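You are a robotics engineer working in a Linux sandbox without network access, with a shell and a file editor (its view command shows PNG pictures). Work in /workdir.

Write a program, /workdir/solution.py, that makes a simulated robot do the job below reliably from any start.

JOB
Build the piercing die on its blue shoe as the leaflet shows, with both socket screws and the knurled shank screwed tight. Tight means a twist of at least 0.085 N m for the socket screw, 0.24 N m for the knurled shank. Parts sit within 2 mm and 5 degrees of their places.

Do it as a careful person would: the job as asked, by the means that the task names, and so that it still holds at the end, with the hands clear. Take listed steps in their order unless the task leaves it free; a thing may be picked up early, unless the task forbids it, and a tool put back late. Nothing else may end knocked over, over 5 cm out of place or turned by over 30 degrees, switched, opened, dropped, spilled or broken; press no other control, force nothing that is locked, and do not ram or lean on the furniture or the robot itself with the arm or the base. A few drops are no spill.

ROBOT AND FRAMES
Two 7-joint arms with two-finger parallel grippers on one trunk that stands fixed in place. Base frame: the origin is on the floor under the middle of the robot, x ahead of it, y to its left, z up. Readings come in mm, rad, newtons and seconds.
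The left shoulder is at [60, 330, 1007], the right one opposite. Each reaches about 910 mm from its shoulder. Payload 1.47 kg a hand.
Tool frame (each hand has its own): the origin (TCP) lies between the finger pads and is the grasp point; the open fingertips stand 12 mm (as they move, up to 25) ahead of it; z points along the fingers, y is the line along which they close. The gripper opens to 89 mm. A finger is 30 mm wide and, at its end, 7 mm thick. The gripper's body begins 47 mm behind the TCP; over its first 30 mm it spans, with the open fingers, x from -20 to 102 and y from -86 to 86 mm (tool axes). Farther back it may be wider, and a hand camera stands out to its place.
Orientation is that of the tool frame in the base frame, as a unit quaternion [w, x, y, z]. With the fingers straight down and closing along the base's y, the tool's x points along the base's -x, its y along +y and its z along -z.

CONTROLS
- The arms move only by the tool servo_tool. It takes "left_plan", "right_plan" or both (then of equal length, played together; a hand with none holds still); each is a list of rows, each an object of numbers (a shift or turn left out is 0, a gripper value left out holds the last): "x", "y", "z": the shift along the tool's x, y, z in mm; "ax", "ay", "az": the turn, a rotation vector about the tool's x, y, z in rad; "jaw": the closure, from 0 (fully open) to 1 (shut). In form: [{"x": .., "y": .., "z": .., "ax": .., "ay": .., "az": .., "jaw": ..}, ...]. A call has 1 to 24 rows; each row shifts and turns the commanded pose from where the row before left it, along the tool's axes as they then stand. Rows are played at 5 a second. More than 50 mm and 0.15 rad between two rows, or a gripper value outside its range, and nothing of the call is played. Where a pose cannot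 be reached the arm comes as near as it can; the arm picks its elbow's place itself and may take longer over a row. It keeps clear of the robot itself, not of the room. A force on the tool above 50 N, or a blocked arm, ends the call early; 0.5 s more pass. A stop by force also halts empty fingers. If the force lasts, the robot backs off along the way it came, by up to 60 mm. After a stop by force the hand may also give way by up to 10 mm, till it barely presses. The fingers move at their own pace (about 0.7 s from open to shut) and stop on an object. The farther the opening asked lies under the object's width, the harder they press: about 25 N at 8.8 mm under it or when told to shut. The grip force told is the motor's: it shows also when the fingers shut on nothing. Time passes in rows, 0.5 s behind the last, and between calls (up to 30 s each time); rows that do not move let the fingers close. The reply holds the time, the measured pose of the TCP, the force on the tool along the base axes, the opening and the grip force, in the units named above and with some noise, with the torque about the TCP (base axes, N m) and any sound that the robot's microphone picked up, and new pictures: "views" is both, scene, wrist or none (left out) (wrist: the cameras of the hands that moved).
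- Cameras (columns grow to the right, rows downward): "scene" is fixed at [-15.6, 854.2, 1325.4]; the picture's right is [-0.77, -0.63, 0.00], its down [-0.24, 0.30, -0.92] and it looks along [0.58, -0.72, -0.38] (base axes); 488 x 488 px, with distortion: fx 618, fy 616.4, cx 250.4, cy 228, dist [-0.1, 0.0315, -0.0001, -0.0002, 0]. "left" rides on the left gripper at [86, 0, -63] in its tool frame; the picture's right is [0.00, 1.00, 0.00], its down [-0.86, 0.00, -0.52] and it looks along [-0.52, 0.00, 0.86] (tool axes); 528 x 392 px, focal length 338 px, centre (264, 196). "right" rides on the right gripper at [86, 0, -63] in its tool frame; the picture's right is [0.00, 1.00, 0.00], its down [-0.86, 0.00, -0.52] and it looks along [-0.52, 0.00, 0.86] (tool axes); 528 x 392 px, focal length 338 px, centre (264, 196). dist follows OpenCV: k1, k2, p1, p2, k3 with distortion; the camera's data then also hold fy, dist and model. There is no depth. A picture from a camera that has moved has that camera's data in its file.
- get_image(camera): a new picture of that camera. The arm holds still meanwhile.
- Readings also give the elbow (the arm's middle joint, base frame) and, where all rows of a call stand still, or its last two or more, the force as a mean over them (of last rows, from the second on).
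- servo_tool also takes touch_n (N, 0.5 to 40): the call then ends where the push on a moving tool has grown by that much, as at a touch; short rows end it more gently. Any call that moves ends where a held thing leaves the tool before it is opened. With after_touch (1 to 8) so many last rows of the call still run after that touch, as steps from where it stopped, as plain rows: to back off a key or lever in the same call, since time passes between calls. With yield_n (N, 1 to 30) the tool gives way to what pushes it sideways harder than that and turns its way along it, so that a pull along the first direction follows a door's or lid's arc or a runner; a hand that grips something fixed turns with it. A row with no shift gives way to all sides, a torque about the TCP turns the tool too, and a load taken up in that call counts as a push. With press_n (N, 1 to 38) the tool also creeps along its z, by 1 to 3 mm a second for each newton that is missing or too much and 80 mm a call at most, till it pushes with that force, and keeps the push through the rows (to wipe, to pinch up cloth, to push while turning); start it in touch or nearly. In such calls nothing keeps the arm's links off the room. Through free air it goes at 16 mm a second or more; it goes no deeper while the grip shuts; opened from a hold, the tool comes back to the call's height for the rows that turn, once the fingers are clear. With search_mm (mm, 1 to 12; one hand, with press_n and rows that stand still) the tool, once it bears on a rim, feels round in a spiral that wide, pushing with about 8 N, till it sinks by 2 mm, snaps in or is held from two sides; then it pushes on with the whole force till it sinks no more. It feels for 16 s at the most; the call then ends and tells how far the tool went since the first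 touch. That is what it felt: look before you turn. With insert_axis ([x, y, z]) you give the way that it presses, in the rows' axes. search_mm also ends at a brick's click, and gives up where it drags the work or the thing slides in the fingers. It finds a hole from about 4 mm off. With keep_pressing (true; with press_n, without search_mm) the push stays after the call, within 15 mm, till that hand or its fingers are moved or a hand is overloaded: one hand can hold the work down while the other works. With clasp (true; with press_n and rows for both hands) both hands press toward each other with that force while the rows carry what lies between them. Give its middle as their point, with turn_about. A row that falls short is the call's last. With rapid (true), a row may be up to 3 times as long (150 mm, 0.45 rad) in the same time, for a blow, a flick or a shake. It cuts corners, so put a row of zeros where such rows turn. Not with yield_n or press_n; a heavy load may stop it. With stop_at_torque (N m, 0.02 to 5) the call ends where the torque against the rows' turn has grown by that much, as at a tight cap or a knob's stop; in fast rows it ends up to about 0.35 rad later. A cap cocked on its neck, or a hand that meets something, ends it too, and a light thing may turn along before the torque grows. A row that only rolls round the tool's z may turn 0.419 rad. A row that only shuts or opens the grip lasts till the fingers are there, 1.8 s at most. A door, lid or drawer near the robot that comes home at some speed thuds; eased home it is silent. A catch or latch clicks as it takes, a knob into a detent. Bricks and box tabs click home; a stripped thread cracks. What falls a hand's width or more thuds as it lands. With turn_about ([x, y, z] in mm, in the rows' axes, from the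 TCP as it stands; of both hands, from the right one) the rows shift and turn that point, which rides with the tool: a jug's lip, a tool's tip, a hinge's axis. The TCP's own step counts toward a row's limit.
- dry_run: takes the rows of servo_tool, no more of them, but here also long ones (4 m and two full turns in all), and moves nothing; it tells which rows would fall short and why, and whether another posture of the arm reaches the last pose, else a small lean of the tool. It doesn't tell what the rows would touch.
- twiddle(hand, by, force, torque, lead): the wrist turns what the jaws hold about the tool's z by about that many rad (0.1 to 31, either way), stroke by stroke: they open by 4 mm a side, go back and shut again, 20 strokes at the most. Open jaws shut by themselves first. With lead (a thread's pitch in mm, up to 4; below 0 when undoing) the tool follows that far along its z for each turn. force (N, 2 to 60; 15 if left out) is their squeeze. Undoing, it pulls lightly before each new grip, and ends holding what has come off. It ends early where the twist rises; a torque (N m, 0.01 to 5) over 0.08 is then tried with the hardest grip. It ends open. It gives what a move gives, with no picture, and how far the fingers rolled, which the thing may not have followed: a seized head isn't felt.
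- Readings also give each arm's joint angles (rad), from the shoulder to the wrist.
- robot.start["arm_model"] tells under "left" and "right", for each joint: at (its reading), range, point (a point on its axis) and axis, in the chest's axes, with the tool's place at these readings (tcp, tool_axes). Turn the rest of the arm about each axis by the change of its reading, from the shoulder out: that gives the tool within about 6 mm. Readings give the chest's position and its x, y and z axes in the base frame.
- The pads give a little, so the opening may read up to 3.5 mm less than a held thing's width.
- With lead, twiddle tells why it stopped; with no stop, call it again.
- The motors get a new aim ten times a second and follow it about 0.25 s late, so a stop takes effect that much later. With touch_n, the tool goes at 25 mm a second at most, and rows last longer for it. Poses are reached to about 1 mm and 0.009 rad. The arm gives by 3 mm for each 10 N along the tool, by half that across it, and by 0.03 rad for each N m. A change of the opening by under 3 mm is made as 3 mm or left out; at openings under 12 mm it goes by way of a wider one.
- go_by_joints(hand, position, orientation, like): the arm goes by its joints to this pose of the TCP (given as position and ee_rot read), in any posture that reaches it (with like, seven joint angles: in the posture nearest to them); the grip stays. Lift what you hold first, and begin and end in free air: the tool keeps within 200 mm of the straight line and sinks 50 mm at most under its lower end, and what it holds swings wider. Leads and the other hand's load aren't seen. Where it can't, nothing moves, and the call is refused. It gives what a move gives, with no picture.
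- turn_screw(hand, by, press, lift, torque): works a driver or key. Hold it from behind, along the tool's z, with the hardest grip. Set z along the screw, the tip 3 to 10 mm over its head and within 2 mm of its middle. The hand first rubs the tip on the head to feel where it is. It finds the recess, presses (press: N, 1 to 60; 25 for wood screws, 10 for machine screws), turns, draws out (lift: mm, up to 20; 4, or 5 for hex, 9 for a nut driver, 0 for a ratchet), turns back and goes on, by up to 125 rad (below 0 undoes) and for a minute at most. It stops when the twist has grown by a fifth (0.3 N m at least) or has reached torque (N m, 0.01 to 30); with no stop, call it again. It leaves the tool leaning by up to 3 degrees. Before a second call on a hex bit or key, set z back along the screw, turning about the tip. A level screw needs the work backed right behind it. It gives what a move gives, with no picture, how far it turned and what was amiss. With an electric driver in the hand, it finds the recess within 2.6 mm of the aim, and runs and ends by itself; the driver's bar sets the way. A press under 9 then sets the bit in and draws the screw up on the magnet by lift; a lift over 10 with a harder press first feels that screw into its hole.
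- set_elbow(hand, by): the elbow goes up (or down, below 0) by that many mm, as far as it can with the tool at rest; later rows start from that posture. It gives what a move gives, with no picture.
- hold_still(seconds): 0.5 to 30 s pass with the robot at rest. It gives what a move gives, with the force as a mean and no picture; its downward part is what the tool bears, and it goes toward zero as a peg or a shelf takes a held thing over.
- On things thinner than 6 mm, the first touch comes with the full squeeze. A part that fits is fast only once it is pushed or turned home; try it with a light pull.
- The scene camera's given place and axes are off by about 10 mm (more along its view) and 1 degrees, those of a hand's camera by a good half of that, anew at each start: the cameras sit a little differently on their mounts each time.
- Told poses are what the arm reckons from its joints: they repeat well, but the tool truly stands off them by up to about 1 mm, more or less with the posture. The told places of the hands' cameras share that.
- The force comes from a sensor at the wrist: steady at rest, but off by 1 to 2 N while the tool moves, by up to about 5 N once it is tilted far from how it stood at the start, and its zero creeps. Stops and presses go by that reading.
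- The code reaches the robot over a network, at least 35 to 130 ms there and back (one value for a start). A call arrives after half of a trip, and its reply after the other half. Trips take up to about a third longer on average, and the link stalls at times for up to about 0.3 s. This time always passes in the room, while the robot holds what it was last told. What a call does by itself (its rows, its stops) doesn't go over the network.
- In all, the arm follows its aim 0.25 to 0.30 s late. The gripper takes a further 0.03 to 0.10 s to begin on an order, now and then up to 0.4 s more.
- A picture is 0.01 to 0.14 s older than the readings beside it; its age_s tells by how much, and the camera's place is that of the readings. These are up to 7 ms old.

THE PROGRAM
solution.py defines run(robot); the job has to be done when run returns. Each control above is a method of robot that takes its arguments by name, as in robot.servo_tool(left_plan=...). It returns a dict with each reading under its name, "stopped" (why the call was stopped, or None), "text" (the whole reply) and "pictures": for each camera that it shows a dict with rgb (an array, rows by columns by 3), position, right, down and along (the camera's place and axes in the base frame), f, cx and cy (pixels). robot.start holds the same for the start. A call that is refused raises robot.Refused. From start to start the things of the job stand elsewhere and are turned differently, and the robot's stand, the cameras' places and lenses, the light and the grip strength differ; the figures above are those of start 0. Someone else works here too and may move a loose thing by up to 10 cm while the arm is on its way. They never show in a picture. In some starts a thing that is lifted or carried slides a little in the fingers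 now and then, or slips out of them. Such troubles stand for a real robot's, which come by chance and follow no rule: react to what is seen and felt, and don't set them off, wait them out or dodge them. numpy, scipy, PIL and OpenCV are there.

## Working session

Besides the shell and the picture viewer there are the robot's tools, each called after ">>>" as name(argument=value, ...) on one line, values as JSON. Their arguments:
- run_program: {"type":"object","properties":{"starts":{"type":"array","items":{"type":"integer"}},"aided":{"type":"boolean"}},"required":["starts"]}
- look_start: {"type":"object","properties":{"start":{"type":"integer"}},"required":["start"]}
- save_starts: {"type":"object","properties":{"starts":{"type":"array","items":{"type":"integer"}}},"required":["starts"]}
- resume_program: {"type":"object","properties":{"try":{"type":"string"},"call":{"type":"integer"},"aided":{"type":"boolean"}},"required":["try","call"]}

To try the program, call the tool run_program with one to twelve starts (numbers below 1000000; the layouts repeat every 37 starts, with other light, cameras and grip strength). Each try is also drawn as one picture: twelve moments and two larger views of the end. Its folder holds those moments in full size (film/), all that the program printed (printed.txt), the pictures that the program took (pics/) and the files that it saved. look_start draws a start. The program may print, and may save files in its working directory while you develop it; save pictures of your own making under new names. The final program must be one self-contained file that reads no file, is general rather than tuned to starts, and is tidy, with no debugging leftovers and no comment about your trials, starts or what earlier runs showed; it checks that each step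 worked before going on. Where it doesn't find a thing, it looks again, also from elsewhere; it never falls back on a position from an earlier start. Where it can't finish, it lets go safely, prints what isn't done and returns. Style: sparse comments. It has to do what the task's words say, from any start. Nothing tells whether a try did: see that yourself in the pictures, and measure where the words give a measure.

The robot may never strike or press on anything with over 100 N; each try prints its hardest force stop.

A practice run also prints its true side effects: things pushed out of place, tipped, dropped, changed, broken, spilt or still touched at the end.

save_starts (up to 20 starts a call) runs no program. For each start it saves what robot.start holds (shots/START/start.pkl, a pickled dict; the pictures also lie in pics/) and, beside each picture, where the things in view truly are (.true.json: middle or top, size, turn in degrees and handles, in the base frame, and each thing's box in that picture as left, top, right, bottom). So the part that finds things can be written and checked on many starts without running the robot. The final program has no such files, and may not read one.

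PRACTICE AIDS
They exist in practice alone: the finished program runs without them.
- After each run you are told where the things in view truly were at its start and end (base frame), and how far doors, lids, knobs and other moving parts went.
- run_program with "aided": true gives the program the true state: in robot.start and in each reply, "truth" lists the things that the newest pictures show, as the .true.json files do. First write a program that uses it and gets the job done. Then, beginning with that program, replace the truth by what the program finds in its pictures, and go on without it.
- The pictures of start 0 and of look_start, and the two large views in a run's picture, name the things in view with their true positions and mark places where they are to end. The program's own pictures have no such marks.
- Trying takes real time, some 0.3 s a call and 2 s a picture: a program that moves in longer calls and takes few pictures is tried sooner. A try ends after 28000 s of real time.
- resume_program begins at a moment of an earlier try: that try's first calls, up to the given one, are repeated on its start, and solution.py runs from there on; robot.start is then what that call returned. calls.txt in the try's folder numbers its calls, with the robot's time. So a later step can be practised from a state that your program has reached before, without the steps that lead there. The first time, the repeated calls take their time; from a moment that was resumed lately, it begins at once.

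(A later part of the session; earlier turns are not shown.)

```bash
cd /workdir; ls; ls dev dev/src; wc -l dev/src/*; cp -r dev/src dev/src_v4; cat dev/build.sh; cat dev/src/10_geom.py
```

```text
dev
pics
runs
shots
solution.py
start0
dev:
base.py
build.sh
cal.pkl
core.py
hooks.py
kin.py
lay.py
lg.py
log.py
mock.py
modes.py
mont.py
mounts.pkl
show.py
src
src_v1
src_v2
src_v3
t1.py
t10.py
t11.py
t12.py
t2.py
t3.py
t4.py
t5.py
t6.py
t7.py
t8.py
t9.py
v0.py

dev/src:
10_geom.py
20_vision.py
30_arm.py
40_bench.py
50_job.py
60_tow.py
70_job.py
  265 dev/src/10_geom.py
  359 dev/src/20_vision.py
  264 dev/src/30_arm.py
  281 dev/src/40_bench.py
  419 dev/src/50_job.py
  192 dev/src/60_tow.py
  112 dev/src/70_job.py
 1892 total
#!/bin/bash
cd /workdir/dev; cat src/*.py $@ hooks.py > ../solution.py; python3 -m py_compile ../solution.py; rm -rf ../__pycache__
"""Builds the piercing die. Lengths are in mm, angles in rad unless a name says degrees."""
import math
from collections import namedtuple
from itertools import product

import cv2
import numpy as np
from scipy.ndimage import maximum_filter1d
from scipy.spatial.transform import Rotation

UP = np.array([0.0, 0.0, 1.0])


class Trouble(Exception):
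    """A step did not work out."""


def rot(vector):
    return Rotation.from_rotvec(vector).as_matrix()


def rotvec(matrix):
    return Rotation.from_matrix(matrix).as_rotvec()


def spin(degrees):
    return rot([0, 0, math.radians(degrees)])


def pointing(heading, tilt):
    """Fingers tilted from straight down toward the heading (degrees), the camera on that side."""
    return spin(heading) @ np.diag([1.0, -1.0, -1.0]) @ rot([0, math.radians(tilt), 0])


def aligned(axis, toward):
    """A frame with its z along the axis and its x as near to `toward` as can be."""
    y = unit(np.cross(axis, toward))
    return np.stack([np.cross(y, axis), y, axis], 1)


def bearing(vector):
    return math.degrees(math.atan2(vector[1], vector[0]))


def wrap(degrees, period=360):
    return (degrees + period / 2) % period - period / 2


def unit(vector):
    return vector / (np.linalg.norm(vector, axis=-1, keepdims=True) + 1e-12)


def distance(a, b):
    return float(np.linalg.norm(np.subtract(a, b)))


def level(vector):
    return vector * np.array([1.0, 1.0, 0.0])


def circle(x, y, z, radius, step=1.2):
    a = np.linspace(0, 2 * np.pi, max(16, int(2 * np.pi * radius / step)), endpoint=False)
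    return np.stack([x + radius * np.cos(a), y + radius * np.sin(a), z + 0 * a,
                     -np.sin(a), np.cos(a), 0 * a], 1)


def segment(a, b, step=3.0):
    a, b = np.array(a, float), np.array(b, float)
    t = np.linspace(0, 1, max(3, int(np.linalg.norm(b - a) / step)))[:, None]
    return np.hstack([a + (b - a) * t, np.tile(unit(b - a), (len(t), 1))])


def rectangle(length, width, z, cut, step=3.0, y=0.0):
    a, b = length / 2, width / 2
    cut = min(cut, b / 2)
    return np.vstack([segment([cut - a, y + s * b, z], [a - cut, y + s * b, z], step) for s in (-1, 1)]
                     + [segment([s * a, y + cut - b, z], [s * a, y + b - cut, z], step) for s in (-1, 1)])


class Shape:
    """Tubes (radius, z0, z1), slabs (length, width, z0, z1 and maybe y) and rims (x, y, z, radius).

    Edges are rows of a point and its tangent; the origin is the middle of the underside.
    """

    def __init__(self, tubes=(), slabs=(), rims=()):
        self.tubes, self.slabs, self.rims = list(tubes), [(*slab, 0)[:5] for slab in slabs], list(rims)
        self.height = max([t[2] for t in self.tubes] + [s[3] for s in self.slabs])
        self.radius = max([t[0] for t in self.tubes] + [math.hypot(*s[:2]) / 2 for s in self.slabs])
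        cloud = []
        for radius, z0, z1 in self.tubes:
            cloud += [circle(0, 0, z, radius, 6)[:, :3] for z in np.linspace(z0, z1, int((z1 - z0) / 8) + 2)]
        for length, width, z0, z1, y0 in self.slabs:
            x, y = np.meshgrid(np.linspace(-length / 2, length / 2, int(length / 7) + 2),
                               np.linspace(-width / 2, width / 2, int(width / 7) + 2))
            cloud += [np.stack([x.ravel(), y0 + y.ravel(), np.full(x.size, z1)], 1),
                      *(rectangle(length, width, z, 0, 6, y0)[:, :3] for z in (z0, (z0 + z1) / 2))]
        self.cloud = np.vstack(cloud)

    def contains(self, points, grow):
        x, y, z = np.moveaxis(points, -1, 0)
        hit = np.zeros(x.shape, bool)
        for radius, z0, z1 in self.tubes:
            hit |= (np.hypot(x, y) < max(radius + grow, 0.75 * radius)) & (z > z0 - grow) & (z < z1 + grow)
        for length, width, z0, z1, y0 in self.slabs:
            hit |= (abs(x) < length / 2 + grow) & (abs(y - y0) < width / 2 + grow) & (z > z0 - grow) & (z < z1 + grow)
        return hit

    def top_edges(self):
        edges = [circle(*rim) for rim in self.rims if rim[2] > self.height - 2]
        edges += [rectangle(s[0], s[1], s[3], 6, 1.5, s[4]) for s in self.slabs if s[3] == self.height]
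        return np.vstack(edges)

    def edges(self, eye):
        edges = [circle(*rim) for rim in self.rims]
        for radius, z0, z1 in self.tubes:
            far = math.hypot(eye[0], eye[1])
            if far > 1.3 * radius and z1 - z0 > 8:
                for side in (-1, 1):
                    a = math.atan2(eye[1], eye[0]) + side * math.acos(radius / far)
                    x, y = radius * math.cos(a), radius * math.sin(a)
                    edges.append(segment([x, y, z0 + 2], [x, y, z1 - 2]))
        for length, width, z0, z1, y0 in self.slabs:
            low = rectangle(length, width, z0, 7, 6, y0)
            outward = np.where(abs(low[:, 3:4]) > 0.5, [0, 1, 0], [1, 0, 0]) * np.sign(low[:, :3] - [0, y0, 0])
            facing = (unit(eye - low[:, :3]) * outward).sum(1) > 0.15
            edges += [rectangle(length, width, z1 - 0.5, 7, 3, y0), low[facing]]
        return np.vstack(edges)


def mirrored(z, *holes):
    return [(s * x, s * y, z, radius) for x, y, radius in holes for s in (-1, 1)]


def round_rims(*rims):
    return [(0, 0, z, radius) for radius, z in rims]


SHAPES = {
    "shoe": Shape(slabs=[(230, 100, 0, 22)],
                  rims=mirrored(21, (85, 0, 9.12), (19, 0, 5.45), (46, 12, 4.08), (46, -12, 2.87))),
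    "rack": Shape(slabs=[(135, 100, 0, 22)]),
    "rest": Shape(slabs=[(40, 136, 0, 4), (40, 12, 4, 13, -62), (40, 12, 4, 13, 62)]),
    "die block": Shape(slabs=[(116, 48, 0, 15)], rims=mirrored(14.2, (19, 0, 8.2), (46, 12, 4.2), (46, -12, 3.0))),
    "stripper": Shape(slabs=[(116, 48, 0, 12)], rims=mirrored(11.2, (19, 0, 5.3), (46, 12, 4.2), (46, -12, 3.0))),
    "punch plate": Shape(slabs=[(210, 46, 0, 10)], rims=mirrored(9.5, (85, 0, 9.5), (19, 0, 7.5)) + [(0, 0, 9.5, 4.2)]),
    "backing plate": Shape(slabs=[(210, 46, 0, 8)], rims=mirrored(7.5, (85, 0, 9.5)) + [(0, 0, 7.5, 5.0)]),
    "dowel": Shape([(4, 0, 45)], rims=round_rims((3.3, 45), (4, 44), (4, 1))),
    "pillar": Shape([(9, 0, 100)], rims=round_rims((8, 100), (9, 98.5), (9, 1))),
    "bush": Shape([(8, 0, 15)], rims=round_rims((7.2, 15), (5.1, 15), (8, 14.2), (8, 0.8))),
    "spring": Shape([(13.2, 0, 50)], rims=round_rims((13.1, 49), (10.2, 49.5))),
    "screw": Shape([(2.5, 0, 30), (5, 30, 38)], rims=round_rims((4.8, 38), (3, 38), (2.5, 0.5))),
    "punch": Shape([(5, 0, 33), (7, 33, 38)], rims=round_rims((6.9, 38), (5, 0.5))),
    "shank": Shape([(4, 0, 15), (16.5, 15, 28), (12.5, 28, 64)], rims=round_rims((11.3, 64), (12.5, 62.5), (16.2, 28))),
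    "key": Shape([(2.5, 0, 96)], [(58, 16, 96, 112)]),
    "tube": Shape([(6, 0, 30)], rims=round_rims((6, 30), (3.6, 30))),
}
# How the axis of a part with a head or a collar rises when it lies on its side, in degrees.
SLOPES = {"screw": 4.8, "punch": 3.5, "shank": -6.3}


class Part:
    """A thing of the job and where it is believed to be."""

    def __init__(self, kind, p, R=np.eye(3)):
        self.kind, self.shape = kind, SHAPES[kind]
        self.p, self.R = np.array(p, float), np.array(R)
        self.score = 0.0
        self.turns = 0.0

    def at(self, *local):
        return self.p + self.R @ np.array(local, float)

    def moved(self, p=None, R=None):
        return Part(self.kind, self.p if p is None else p, self.R if R is None else R)

    def flipped(self):
        return self.moved(self.top, self.R * [1, -1, -1])

    def settled(self, floor):
        """The part as it would stand or lie on a level floor."""
        if self.shape.slabs or self.lean < 30:
            return self.moved([*self.middle[:2], floor], spin(self.yaw))
        axis = spin(bearing(self.axis)) @ unit(np.array([1, 0, math.tan(math.radians(SLOPES.get(self.kind, 0)))]))
        part = self.moved(self.middle - axis * self.shape.height / 2, aligned(axis, -UP))
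        part.p[2] += floor - part.cloud()[:, 2].min()
        return part

    @property
    def axis(self):
        return self.R[:, 2]

    @property
    def top(self):
        return self.at(0, 0, self.shape.height)

    @property
    def middle(self):
        return self.at(0, 0, self.shape.height / 2)

    @property
    def yaw(self):
        return bearing(self.R[:, 0])

    @property
    def lean(self):
        return math.degrees(math.acos(min(1.0, max(-1.0, self.R[2, 2]))))

    def cloud(self):
        return self.shape.cloud @ self.R.T + self.p

    def contains(self, points, grow=0.0):
        return self.shape.contains((points - self.p) @ self.R, grow)


class Relief:
    """The height of the tallest part over each spot of the bench, with the parts widened by a margin."""

    def __init__(self, parts, floor, margin=0):
        self.floor = floor
        self.grid = np.full((340, 780), floor, np.float32)
        for cloud in sorted((part.cloud() for part in parts), key=lambda cloud: cloud[:, 2].max()):
            hull = cv2.convexHull(np.stack(self.cells(cloud)[::-1], 1).astype(np.int32))
            cv2.fillConvexPoly(self.grid, hull, float(cloud[:, 2].max()))
        if margin:
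            self.grid = cv2.dilate(self.grid, cv2.getStructuringElement(cv2.MORPH_ELLIPSE, (margin | 1,) * 2))
        bare = (self.grid < floor + 1).astype(np.uint8)
        outside, inside = (np.minimum(cv2.distanceTransform(mask, cv2.DIST_L2, 5), 500) for mask in (bare, 1 - bare))
        self.gaps = np.where(bare, 2 * outside - 1, 1 - 2 * inside)

    @staticmethod
    def cells(points):
        return (np.clip(np.round((points[..., 0] - 380) / 2).astype(int), 0, 339),
                np.clip(np.round((points[..., 1] + 780) / 2).astype(int), 0, 779))

    def height(self, points):
        return self.grid[self.cells(points)]

    def room(self, points):
        """The level distance to the nearest part; below zero within one."""
        return self.gaps[self.cells(points)]


def fingertip(width):
    """How far the fingertips stand ahead of the TCP."""
    return 25 - 13.3 * (max(width, 0) / 89) ** 2.6


def hand_boxes(width):
    """Centres and half sizes of boxes round the hand, in the tool frame; fingers come first."""
    tip, half = fingertip(width), width / 2
    boxes = []
    for x, y0, y1, z0, z1 in ((15.3, half, half + 7.5, tip - 42, tip),
                              (9, half + 7, half + 14, tip - 45, tip - 8),
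                              (13, max(half - 10, 0), half + 24, tip - 58, tip - 42),
                              (10, 20, max(half + 44, 54), tip - 100, tip - 56)):
        boxes += [(-x, x, y0, y1, z0, z1), (-x, x, -y1, -y0, z0, z1)]
    boxes += [(-20, 20, -51, 51, -77, -47), (-28, 28, -51, 51, -100, -77), (-37, 37, -47, 47, -150, -100),
              (-58, -30, -19, 19, -128, -82), (72, 114, -24, 24, -106, -58), (30, 80, -8, 8, -128, -85),
              (-44, 44, -44, 44, -290, -150)]
    boxes = np.array(boxes, float)
    return (boxes[:, 1::2] + boxes[:, ::2]) / 2, (boxes[:, 1::2] - boxes[:, ::2]) / 2


CORNERS = np.array([[x, y, z] for x in (-1, 1) for y in (-1, 1) for z in (-1, 1)], float)
```

```bash
cd /workdir; cat dev/src/20_vision.py
```

```text
# ---------------------------------------------------------------- vision

MOUNT_P = np.array([86.2, 0.0, -63.3])
MOUNT_R = rot(rotvec(np.array([[0, 1, 0], [-0.8558, 0, -0.5173], [-0.5173, 0, 0.8558]]).T))


class View:
    """A hand camera's picture. `mount` is the camera's offset and turn on its mount, shared with the arm."""

    def __init__(self, picture, tcp, width, mount):
        self.rgb = np.asarray(picture["rgb"], np.uint8)
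        self.focal = picture["f"]
        self.centre = np.array([picture["cx"], picture["cy"]]) - 0.5
        axes = np.stack([picture["right"], picture["down"], picture["along"]], 1)
        self.tool_R = rot(rotvec(axes)) @ MOUNT_R.T
        self.tcp, self.width, self.mount = np.array(tcp, float), width, mount
        self.image = cv2.GaussianBlur(16 * np.sqrt(self.rgb.astype(np.float32) + 6), (0, 0), 0.6)

    def camera(self):
        return (self.tcp + self.tool_R @ (MOUNT_P + self.mount[:3]),
                self.tool_R @ MOUNT_R @ rot(self.mount[3:]))

    def project(self, points):
        eye, axes = self.camera()
        d = (points - eye) @ axes
        return d[..., :2] / np.maximum(d[..., 2:], 1.0) * self.focal + self.centre

    def ground(self, pixels, z):
        eye, axes = self.camera()
        pixels = np.asarray(pixels, float)
        d = np.concatenate([(pixels - self.centre) / self.focal, np.ones(pixels.shape[:-1] + (1,))], -1) @ axes.T
        return eye + d * ((z - eye[2]) / np.minimum(d[..., 2:], -0.05))

    def paint(self, mask, points):
        hull = cv2.convexHull(np.round(np.clip(self.project(points), -3000, 3000)).astype(np.int32))
        cv2.fillConvexPoly(mask, hull, 1)

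    def blocked(self, grow=3, parts=()):
        """Pixels on the fingers, on the given parts or at the picture's border."""
        mask = np.zeros(self.rgb.shape[:2], np.uint8)
        centres, halves = hand_boxes(self.width)
        for centre, half in zip(centres[:6], halves[:6]):
            self.paint(mask, (centre + CORNERS * half) @ self.tool_R.T + self.tcp)
        for part in parts:
            self.paint(mask, part.cloud())
        mask[[0, -1]] = mask[:, [0, -1]] = 1
        return cv2.dilate(mask, np.ones((2 * grow + 1, 2 * grow + 1), np.uint8)) > 0

    def lookup(self, array, points):
        pixels = np.round(self.project(points)).astype(int)
        return array[np.clip(pixels[..., 1], 0, array.shape[0] - 1), np.clip(pixels[..., 0], 0, array.shape[1] - 1)]

    def sees(self, points, part=None, others=(), grow=3):
        """Which points are hidden neither by the fingers, nor by their own part, nor by the others."""
        seen = ~self.lookup(self.blocked(grow), points)
        eye = self.camera()[0]
        rays = points[:, None] + unit(eye - points)[:, None] * np.arange(1.5, 110, 2.0)[:, None]
        low, high = rays.min((0, 1)), rays.max((0, 1))
        if part is not None:
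            seen &= ~part.contains(rays, -1.3).any(1)
        for other in others:
            cloud = other.cloud()
            if (cloud.max(0) > low).all() and (cloud.min(0) < high).all():
                seen &= ~other.contains(rays, -0.3 if other.shape.slabs else 1.0).any(1)
        return seen

    def edge_offsets(self, pixels, normals, reach):
        """Offset along each normal to the strongest edge within reach, and that edge's strength."""
        t = np.arange(-reach - 1, reach + 1.01, 0.5)
        grid = pixels[:, None] + normals[:, None] * t[:, None]
        along = (normals[:, ::-1] * [1, -1])[:, None]
        profile = sum(cv2.remap(self.image, (grid + k * along).astype(np.float32), None, cv2.INTER_LINEAR,
                                borderMode=cv2.BORDER_REPLICATE) for k in (-0.7, 0, 0.7)) / 3
        slope = np.linalg.norm(profile[:, 2:] - profile[:, :-2], axis=2)
        t = t[2:-2]
        peak = (slope[:, 1:-1] >= slope[:, :-2]) & (slope[:, 1:-1] >= slope[:, 2:])
        k = np.argmax(slope[:, 1:-1] * peak * np.exp(-0.5 * (t / reach) ** 2), 1)
        i = np.arange(len(pixels))
        a, b, c = slope[i, k], slope[i, k + 1], slope[i, k + 2]
        return t[k] + np.clip(0.25 * (a - c) / np.minimum(a - 2 * b + c, -1e-6), -0.5, 0.5), b * peak[i, k]


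def align(edges_at, views, sigma, reaches):
    """Finds the parameters at which the edges, one array for each view, lie on the pictures' edges.

    Returns them with the share of the edge points that found a match.
    """
    sigma = np.array(sigma, float)
    free = np.flatnonzero(sigma)
    x = np.zeros(len(sigma))

    def pixels_at(x):
        return np.vstack([view.project(edges[:, :3]) for view, edges in zip(views, edges_at(x))])

    for reach in reaches:
        normals, targets, weights = [], [], []
        for view, edges in zip(views, edges_at(x)):
            pixels = view.project(edges[:, :3])
            normal = unit(view.project(edges[:, :3] + 0.1 * edges[:, 3:]) - pixels)[:, ::-1] * [1, -1]
            offset, strength = view.edge_offsets(pixels, normal, reach)
            normals.append(normal)
            targets.append(pixels + normal * offset[:, None])
            weights.append(np.clip((strength - 2.5) / 6, 0, 1))
        normals, targets, weights = np.vstack(normals), np.vstack(targets), np.concatenate(weights)

        def miss(x):
            return ((pixels_at(x) - targets) * normals).sum(1)

        r = miss(x)
        J = np.stack([(miss(x + np.eye(len(x))[i] * sigma * 1e-3) - r) / 1e-3 for i in free], 1)
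        step = np.zeros(len(free))
        for scale in (0.7, 0.45, 0.3, 0.3):
            w = weights / (1 + ((r + J @ step) / (scale * reach)) ** 2) ** 2
            step = -np.linalg.solve(J.T @ (J * w[:, None]) + np.eye(len(free)), J.T @ (w * r) + x[free] / sigma[free])
        x[free] += step * sigma[free]
    return x, float(np.mean(weights * (abs(miss(x)) < 0.9)))


def visible_edges(part, view, others=(), grow=3):
    edges = part.shape.edges(part.R.T @ (view.camera()[0] - part.p))
    return edges[view.sees(edges[:, :3] @ part.R.T + part.p, part, others, grow)]


def placed(edges, p, R):
    return np.hstack([edges[:, :3] @ R.T + p, edges[:, 3:] @ R.T])


def fit(part, views, sigma, reaches=(4, 2.5, 1.5, 1.5), others=(), axes=np.eye(3), riders=(), pivot=None):
    """A copy of the part, shifted along and turned about the axes (as far as sigma allows) to suit the views.

    Riders move with the part and add their edges; others only hide it.
    """
    group = [part, *riders]
    pivot = part.middle if pivot is None else pivot
    seen = []
    for view in views:
        edges = np.vstack([placed(visible_edges(one, view, [o for o in [*group, *others] if o is not one]),
                                  one.p - pivot, one.R) for one in group])
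        if len(edges) >= 10:
            seen.append((view, edges))
    if not seen:
        return part.moved()

    def edges_at(x):
        return [placed(edges, pivot + axes @ x[:3], rot(axes @ x[3:])) for _, edges in seen]

    x, score = align(edges_at, [view for view, _ in seen], sigma, reaches)
    turn = rot(axes @ x[3:])
    result = part.moved(pivot + axes @ x[:3] + turn @ (part.p - pivot), turn @ part.R)
    result.score = score * min(1.0, sum(len(edges) for _, edges in seen) / 30)
    return result


def finger_edges(width):
    half = width / 2
    edges = []
    for s in (-1, 1):
        edges += [segment([15, s * (half + 7.7), -6.3], [15, s * (half + 7.7), 8.7], 1),
                  segment([15, s * (half + 3), 10.7], [15, s * (half + 6), 10.7], 0.5),
                  segment([11, s * half, 11.15], [-10, s * half, 11.15], 1.4),
                  segment([-14.3, s * half, 7.15], [-14.3, s * half, -3.85], 1.1)]
    return np.vstack(edges)


def calibrate(shoe, views, mount):
    """Fits the camera's mount and the shoe's pose together, from several views with open fingers."""
    outline = rectangle(230, 100, 21.5, 10, 5)
    for rough, reaches in ((True, (25, 16, 10, 6, 4)), (False, (3, 2, 2)), (None, (6, 4, 3, 2, 2))):
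        start = mount.copy()
        if rough:
            seen = [outline[view.sees(outline[:, :3] @ shoe.R.T + shoe.p, grow=22)] for view in views]
        else:
            seen = [visible_edges(shoe, view, grow=5) for view in views]
        seen = [(view, edges) for view, edges in zip(views, seen) if len(edges) > 10]
        fingers = [(view, placed(finger_edges(view.width), view.tcp, view.tool_R)) for view in views if rough is None]

        def edges_at(x):
            mount[:] = start + x[4:]
            p, R = shoe.p + x[:3], rot([0, 0, x[3]]) @ shoe.R
            return [placed(edges, p, R) for _, edges in seen] + [edges for _, edges in fingers]

        x, score = align(edges_at, [view for view, _ in seen + fingers],
                         [20, 20, 20, 0.1, 6, 6, 6, 0.02, 0.02, 0.02], reaches)
        mount[:] = start + x[4:]
        shoe = shoe.moved(shoe.p + x[:3], rot([0, 0, x[3]]) @ shoe.R)
    shoe.score = score
    return shoe


def edge_map(views, z, low, size, cell):
    """Edge directions (doubled angles, as complex numbers) in the plane at height z."""
    x, y = np.meshgrid(low[0] + np.arange(size[0] * cell) + 0.5 - cell / 2,
                       low[1] + np.arange(size[1] * cell) + 0.5 - cell / 2, indexing="ij")
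    points = np.stack([x, y, np.full(x.shape, z)], -1)
    total, count = np.zeros(x.shape + (2,), np.float32), np.zeros(x.shape, np.float32)
    for view in views:
        pixels = view.project(points).astype(np.float32)
        flat = cv2.GaussianBlur(cv2.remap(view.image, pixels, None, cv2.INTER_LINEAR), (0, 0), 0.6)
        gx, gy = np.gradient(flat, axis=(0, 1))
        tensor = np.stack([(gx * gx - gy * gy).sum(2), 2 * (gx * gy).sum(2)], -1)
        valid = cv2.remap((~view.blocked(6)).astype(np.uint8), pixels, None, cv2.INTER_NEAREST)
        total += tensor * (valid / (np.linalg.norm(tensor, axis=2) + 30))[..., None]
        count += valid
    field = cv2.resize(total / np.maximum(count, 1)[..., None], (size[1], size[0]), interpolation=cv2.INTER_AREA)
    return field[..., 0] + 1j * field[..., 1]


def scan(kind, views, z, count=4):
    """The most likely poses of a part that stands upright with its underside at height z."""
    shape = SHAPES[kind]
    cell = 2 if shape.slabs else 1
    corners = np.vstack([view.ground([[0, 0], [528, 0], [0, 392], [528, 392]], z) for view in views])[:, :2]
    low = np.maximum(corners.min(0), [380, -750]) - shape.radius
    high = np.minimum(corners.max(0), [1020, 750]) + shape.radius
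    size = [cv2.getOptimalDFTSize(int(s / cell) + 1) for s in high - low]
    spectrum = np.fft.fft2(edge_map(views, z + shape.height, low, size, cell))
    best, best_yaw = np.full(size, -1.0), np.zeros(size)
    edges = shape.top_edges()
    for yaw in np.arange(-180, 0, 2.0 if shape.radius > 90 else 3.0) if shape.slabs else [0.0]:
        turned = placed(edges, 0, spin(yaw))
        template = np.zeros(size, complex)
        index = np.round(turned[:, :2] / cell).astype(int)
        np.add.at(template, (index[:, 0], index[:, 1]), -(turned[:, 3] + 1j * turned[:, 4]) ** 2 / len(edges))
        score = np.fft.ifft2(spectrum * np.conj(np.fft.fft2(template))).real
        best_yaw[score > best] = yaw
        best = np.maximum(best, score)
    found = []
    for _ in range(count):
        i, j = np.unravel_index(best.argmax(), size)
        part = Part(kind, [low[0] + i * cell, low[1] + j * cell, z], spin(best_yaw[i, j]))
        part.score = best[i, j]
        found.append(part)
        cv2.circle(best, (int(j), int(i)), int(min(shape.radius * 1.5, 40) / cell), -1, -1)
    return found


def strange_edges(view, known):
    """Edge directions in a picture (doubled angles, as complex numbers) that the known parts don't explain."""
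    gy, gx = np.gradient(cv2.GaussianBlur(view.image, (0, 0), 0.7), axis=(0, 1))
    field = np.stack([(gx * gx - gy * gy).sum(2), 2 * (gx * gy).sum(2)], -1)
    field /= np.linalg.norm(field, axis=2, keepdims=True) + 12
    mask = view.blocked(4, [part for part in known if part.shape.tubes]).astype(np.uint8)
    for part in known:
        if part.shape.slabs:
            edges = placed(visible_edges(part, view, [o for o in known if o is not part]), part.p, part.R)
            ends = [view.project(edges[:, :3] + reach * edges[:, 3:]) for reach in (-2.5, 2.5)]
            cv2.polylines(mask, np.round(np.stack(ends, 1)).astype(np.int32), False, 1, 5)
    return field * (1 - mask)[..., None]


def outline_match(shape, view, field, bottoms, axes):
    """How well the outlines of a round part, for many poses at once, lie on a picture's edges."""
    ends = np.stack([bottoms, bottoms + shape.height * axes])
    a, b = view.project(ends) @ np.array([1, 1j])
    rays = ends - view.camera()[0]
    scale_a, scale_b = (view.focal / np.maximum(rays @ view.camera()[1][:, 2], 20))[..., None]
    squash = abs((unit(rays[0] + rays[1]) * axes).sum(1))[:, None] + 1e-3
    a, b = a[:, None], b[:, None]
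    along = (b - a + 1e-6) / abs(b - a + 1e-6)

    def match(pixels, tangents):
        found = field[np.clip(np.round(pixels.imag).astype(int), 0, field.shape[0] - 1),
                      np.clip(np.round(pixels.real).astype(int), 0, field.shape[1] - 1)]
        return -(found * np.conj(tangents * tangents)).real.mean(1)

    t = np.linspace(0.07, 0.93, 7)
    radii = np.array([next(r for r, _, z1 in shape.tubes if z1 >= k * shape.height) for k in t])
    out = 1j * along * radii * (scale_a + (scale_b - scale_a) * t)
    sides = [match(a + (b - a) * t + s * out, along) for s in (-1, 1)]
    angle = np.array([-0.9, 0.0, 0.9])
    rim = along * (squash * np.cos(angle) + 1j * np.sin(angle))
    tangent = along * (1j * np.cos(angle) - squash * np.sin(angle))
    caps = sum(match(end + s * rim * tube[0] * scale, tangent / abs(tangent))
               for end, s, tube, scale in ((a, -1, shape.tubes[0], scale_a), (b, 1, shape.tubes[-1], scale_b))) / 2
    share = np.clip(abs(b - a)[:, 0] / (abs(b - a)[:, 0] + 3 * shape.radius * scale_a[:, 0]), 0, 0.72)
    return share * (0.3 * (sides[0] + sides[1]) + 0.4 * np.minimum(*sides)) + (1 - share) * caps


def hunt(kind, views, known, relief, low, high, count=6):
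    """The most likely poses of a round part that stands, lies or leans anywhere between two corners."""
    shape, random = SHAPES[kind], np.random.default_rng(0)
    n = int(np.clip(np.prod(np.subtract(high, low)), 40000, 300000) * 1.5)
    rise = random.choice([0.0, 0.0, 0.0, 0.5, 0.5, 1.0], n)
    rise = np.where(rise == 0.5, random.uniform(0, 1, n), rise) * np.pi / 2
    turn = random.uniform(0, 2 * np.pi, n)
    axes = np.stack([np.cos(turn) * np.cos(rise), np.sin(turn) * np.cos(rise), np.sin(rise)], 1)
    feet = np.hstack([random.uniform(low, high, (n, 2)), np.zeros((n, 1))])
    middles = feet + axes * shape.height / 2
    feet[:, 2] = relief.height(np.where(rise[:, None] == 0, middles, feet)) + shape.tubes[-1][0] * np.cos(rise)
    middles = feet + axes * shape.height / 2
    axes *= np.where(rise < 1.2, random.choice([-1, 1], n), 1)[:, None]
    edges = [strange_edges(view, known) for view in views]
    for blur, keep, copies, spread in ((3.0, 2500, 12, 2.5), (2.2, 1200, 14, 1.6), (1.5, 600, 16, 1.0),
                                       (1.0, 400, 16, 0.6), (1.0, 400, 1, 0.0)):
        bottoms = middles - axes * shape.height / 2
        scores = np.sort([outline_match(shape, view, cv2.GaussianBlur(field, (0, 0), blur) @ np.array([1, 1j]),
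                                        bottoms, axes) for view, field in zip(views, edges)], 0)[-3:].mean(0)
        scores[middles[:, 2] < relief.height(middles) - 12 * abs(axes[:, 2]) ** 4 + 1] = -1
        order = np.argsort(-scores)[:20 * keep]
        # Only the best few in each cell go on, so that no single spot crowds out the rest.
        cell = np.round(middles[order, :2] / 12) @ [1000, 1]
        by_cell = np.argsort(cell, kind="stable")
        rank = np.arange(len(order)) - np.searchsorted(cell[by_cell], cell[by_cell])
        order = order[np.sort(by_cell[rank < 25])][:keep]
        middles, axes, scores = (np.repeat(array[order], copies, 0) for array in (middles, axes, scores))
        noise = spread * (np.arange(len(axes)) % copies > 0)[:, None]
        middles = middles + noise * (random.normal(size=axes.shape) + axes * random.normal(size=(len(axes), 1)) * 1.5)
        axes = unit(axes + noise * random.normal(size=axes.shape) * 2 / shape.height)
    found = []
    for middle, axis, score in zip(middles, axes, scores):
        if len(found) < count and all(np.linalg.norm(middle - f.middle) > 8 or axis @ f.axis < 0 for f in found):
            found.append(Part(kind, middle - axis * shape.height / 2, aligned(axis, [0.1, 0, -1])))
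            found[-1].score = score
    return found


def colour(part, views, others=()):
    """Median colour (logarithms) of a part's upper side."""
    shape = part.shape
    if shape.slabs:
        length, width, _, top, _ = shape.slabs[0]
        local = rectangle(length - 10, width - 10, top, 0)[:, :3]
    else:
        local = np.vstack([circle(0, 0, shape.height * k, 0.8 * shape.tubes[-1][0])[:, :3]
                           for k in ((1,) if part.lean < 30 else (0.25, 0.5, 0.75))])
    points = local @ part.R.T + part.p
    samples = np.vstack([view.lookup(view.rgb, points)[view.sees(points, None, others)] for view in views])
    return np.log(np.median(samples, 0) + 4.0) if len(samples) > 4 else None


def bench_colour(views):
    return np.log(np.median(np.vstack([view.rgb[~view.blocked(5)][::7] for view in views]), 0) + 4.0)


# Tints relative to the bench's mat: red minus green, blue minus green, and the range of brightness.
TINTS = {
    "shoe": (0.0, 0.36, -0.8, 0.8),
    "rack": (0.43, -0.26, -0.6, 0.9),
    "rest": (0.43, -0.26, -0.6, 0.9),
    "stripper": (0.34, -0.5, -0.6, 1.1),
    "die block": (0.21, 0.15, -0.35, 1.3),
    "punch plate": (0.21, 0.15, -0.2, 1.3),
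    "backing plate": (0.18, 0.22, -1.8, -0.15),
    "bush": (0.14, 0.16, -2.2, -0.1),
    "spring": (-0.42, -0.27, -1.4, 0.6),
}


def tint_suits(part, views, mat):
    if part.kind not in TINTS:
        return True
    found = colour(part, views)
    if found is None:
        return False
    red, green, blue = found - mat
    want_red, want_blue, dark, bright = TINTS[part.kind]
    return math.hypot(red - green - want_red, blue - green - want_blue) < 0.27 and dark < green < bright
```

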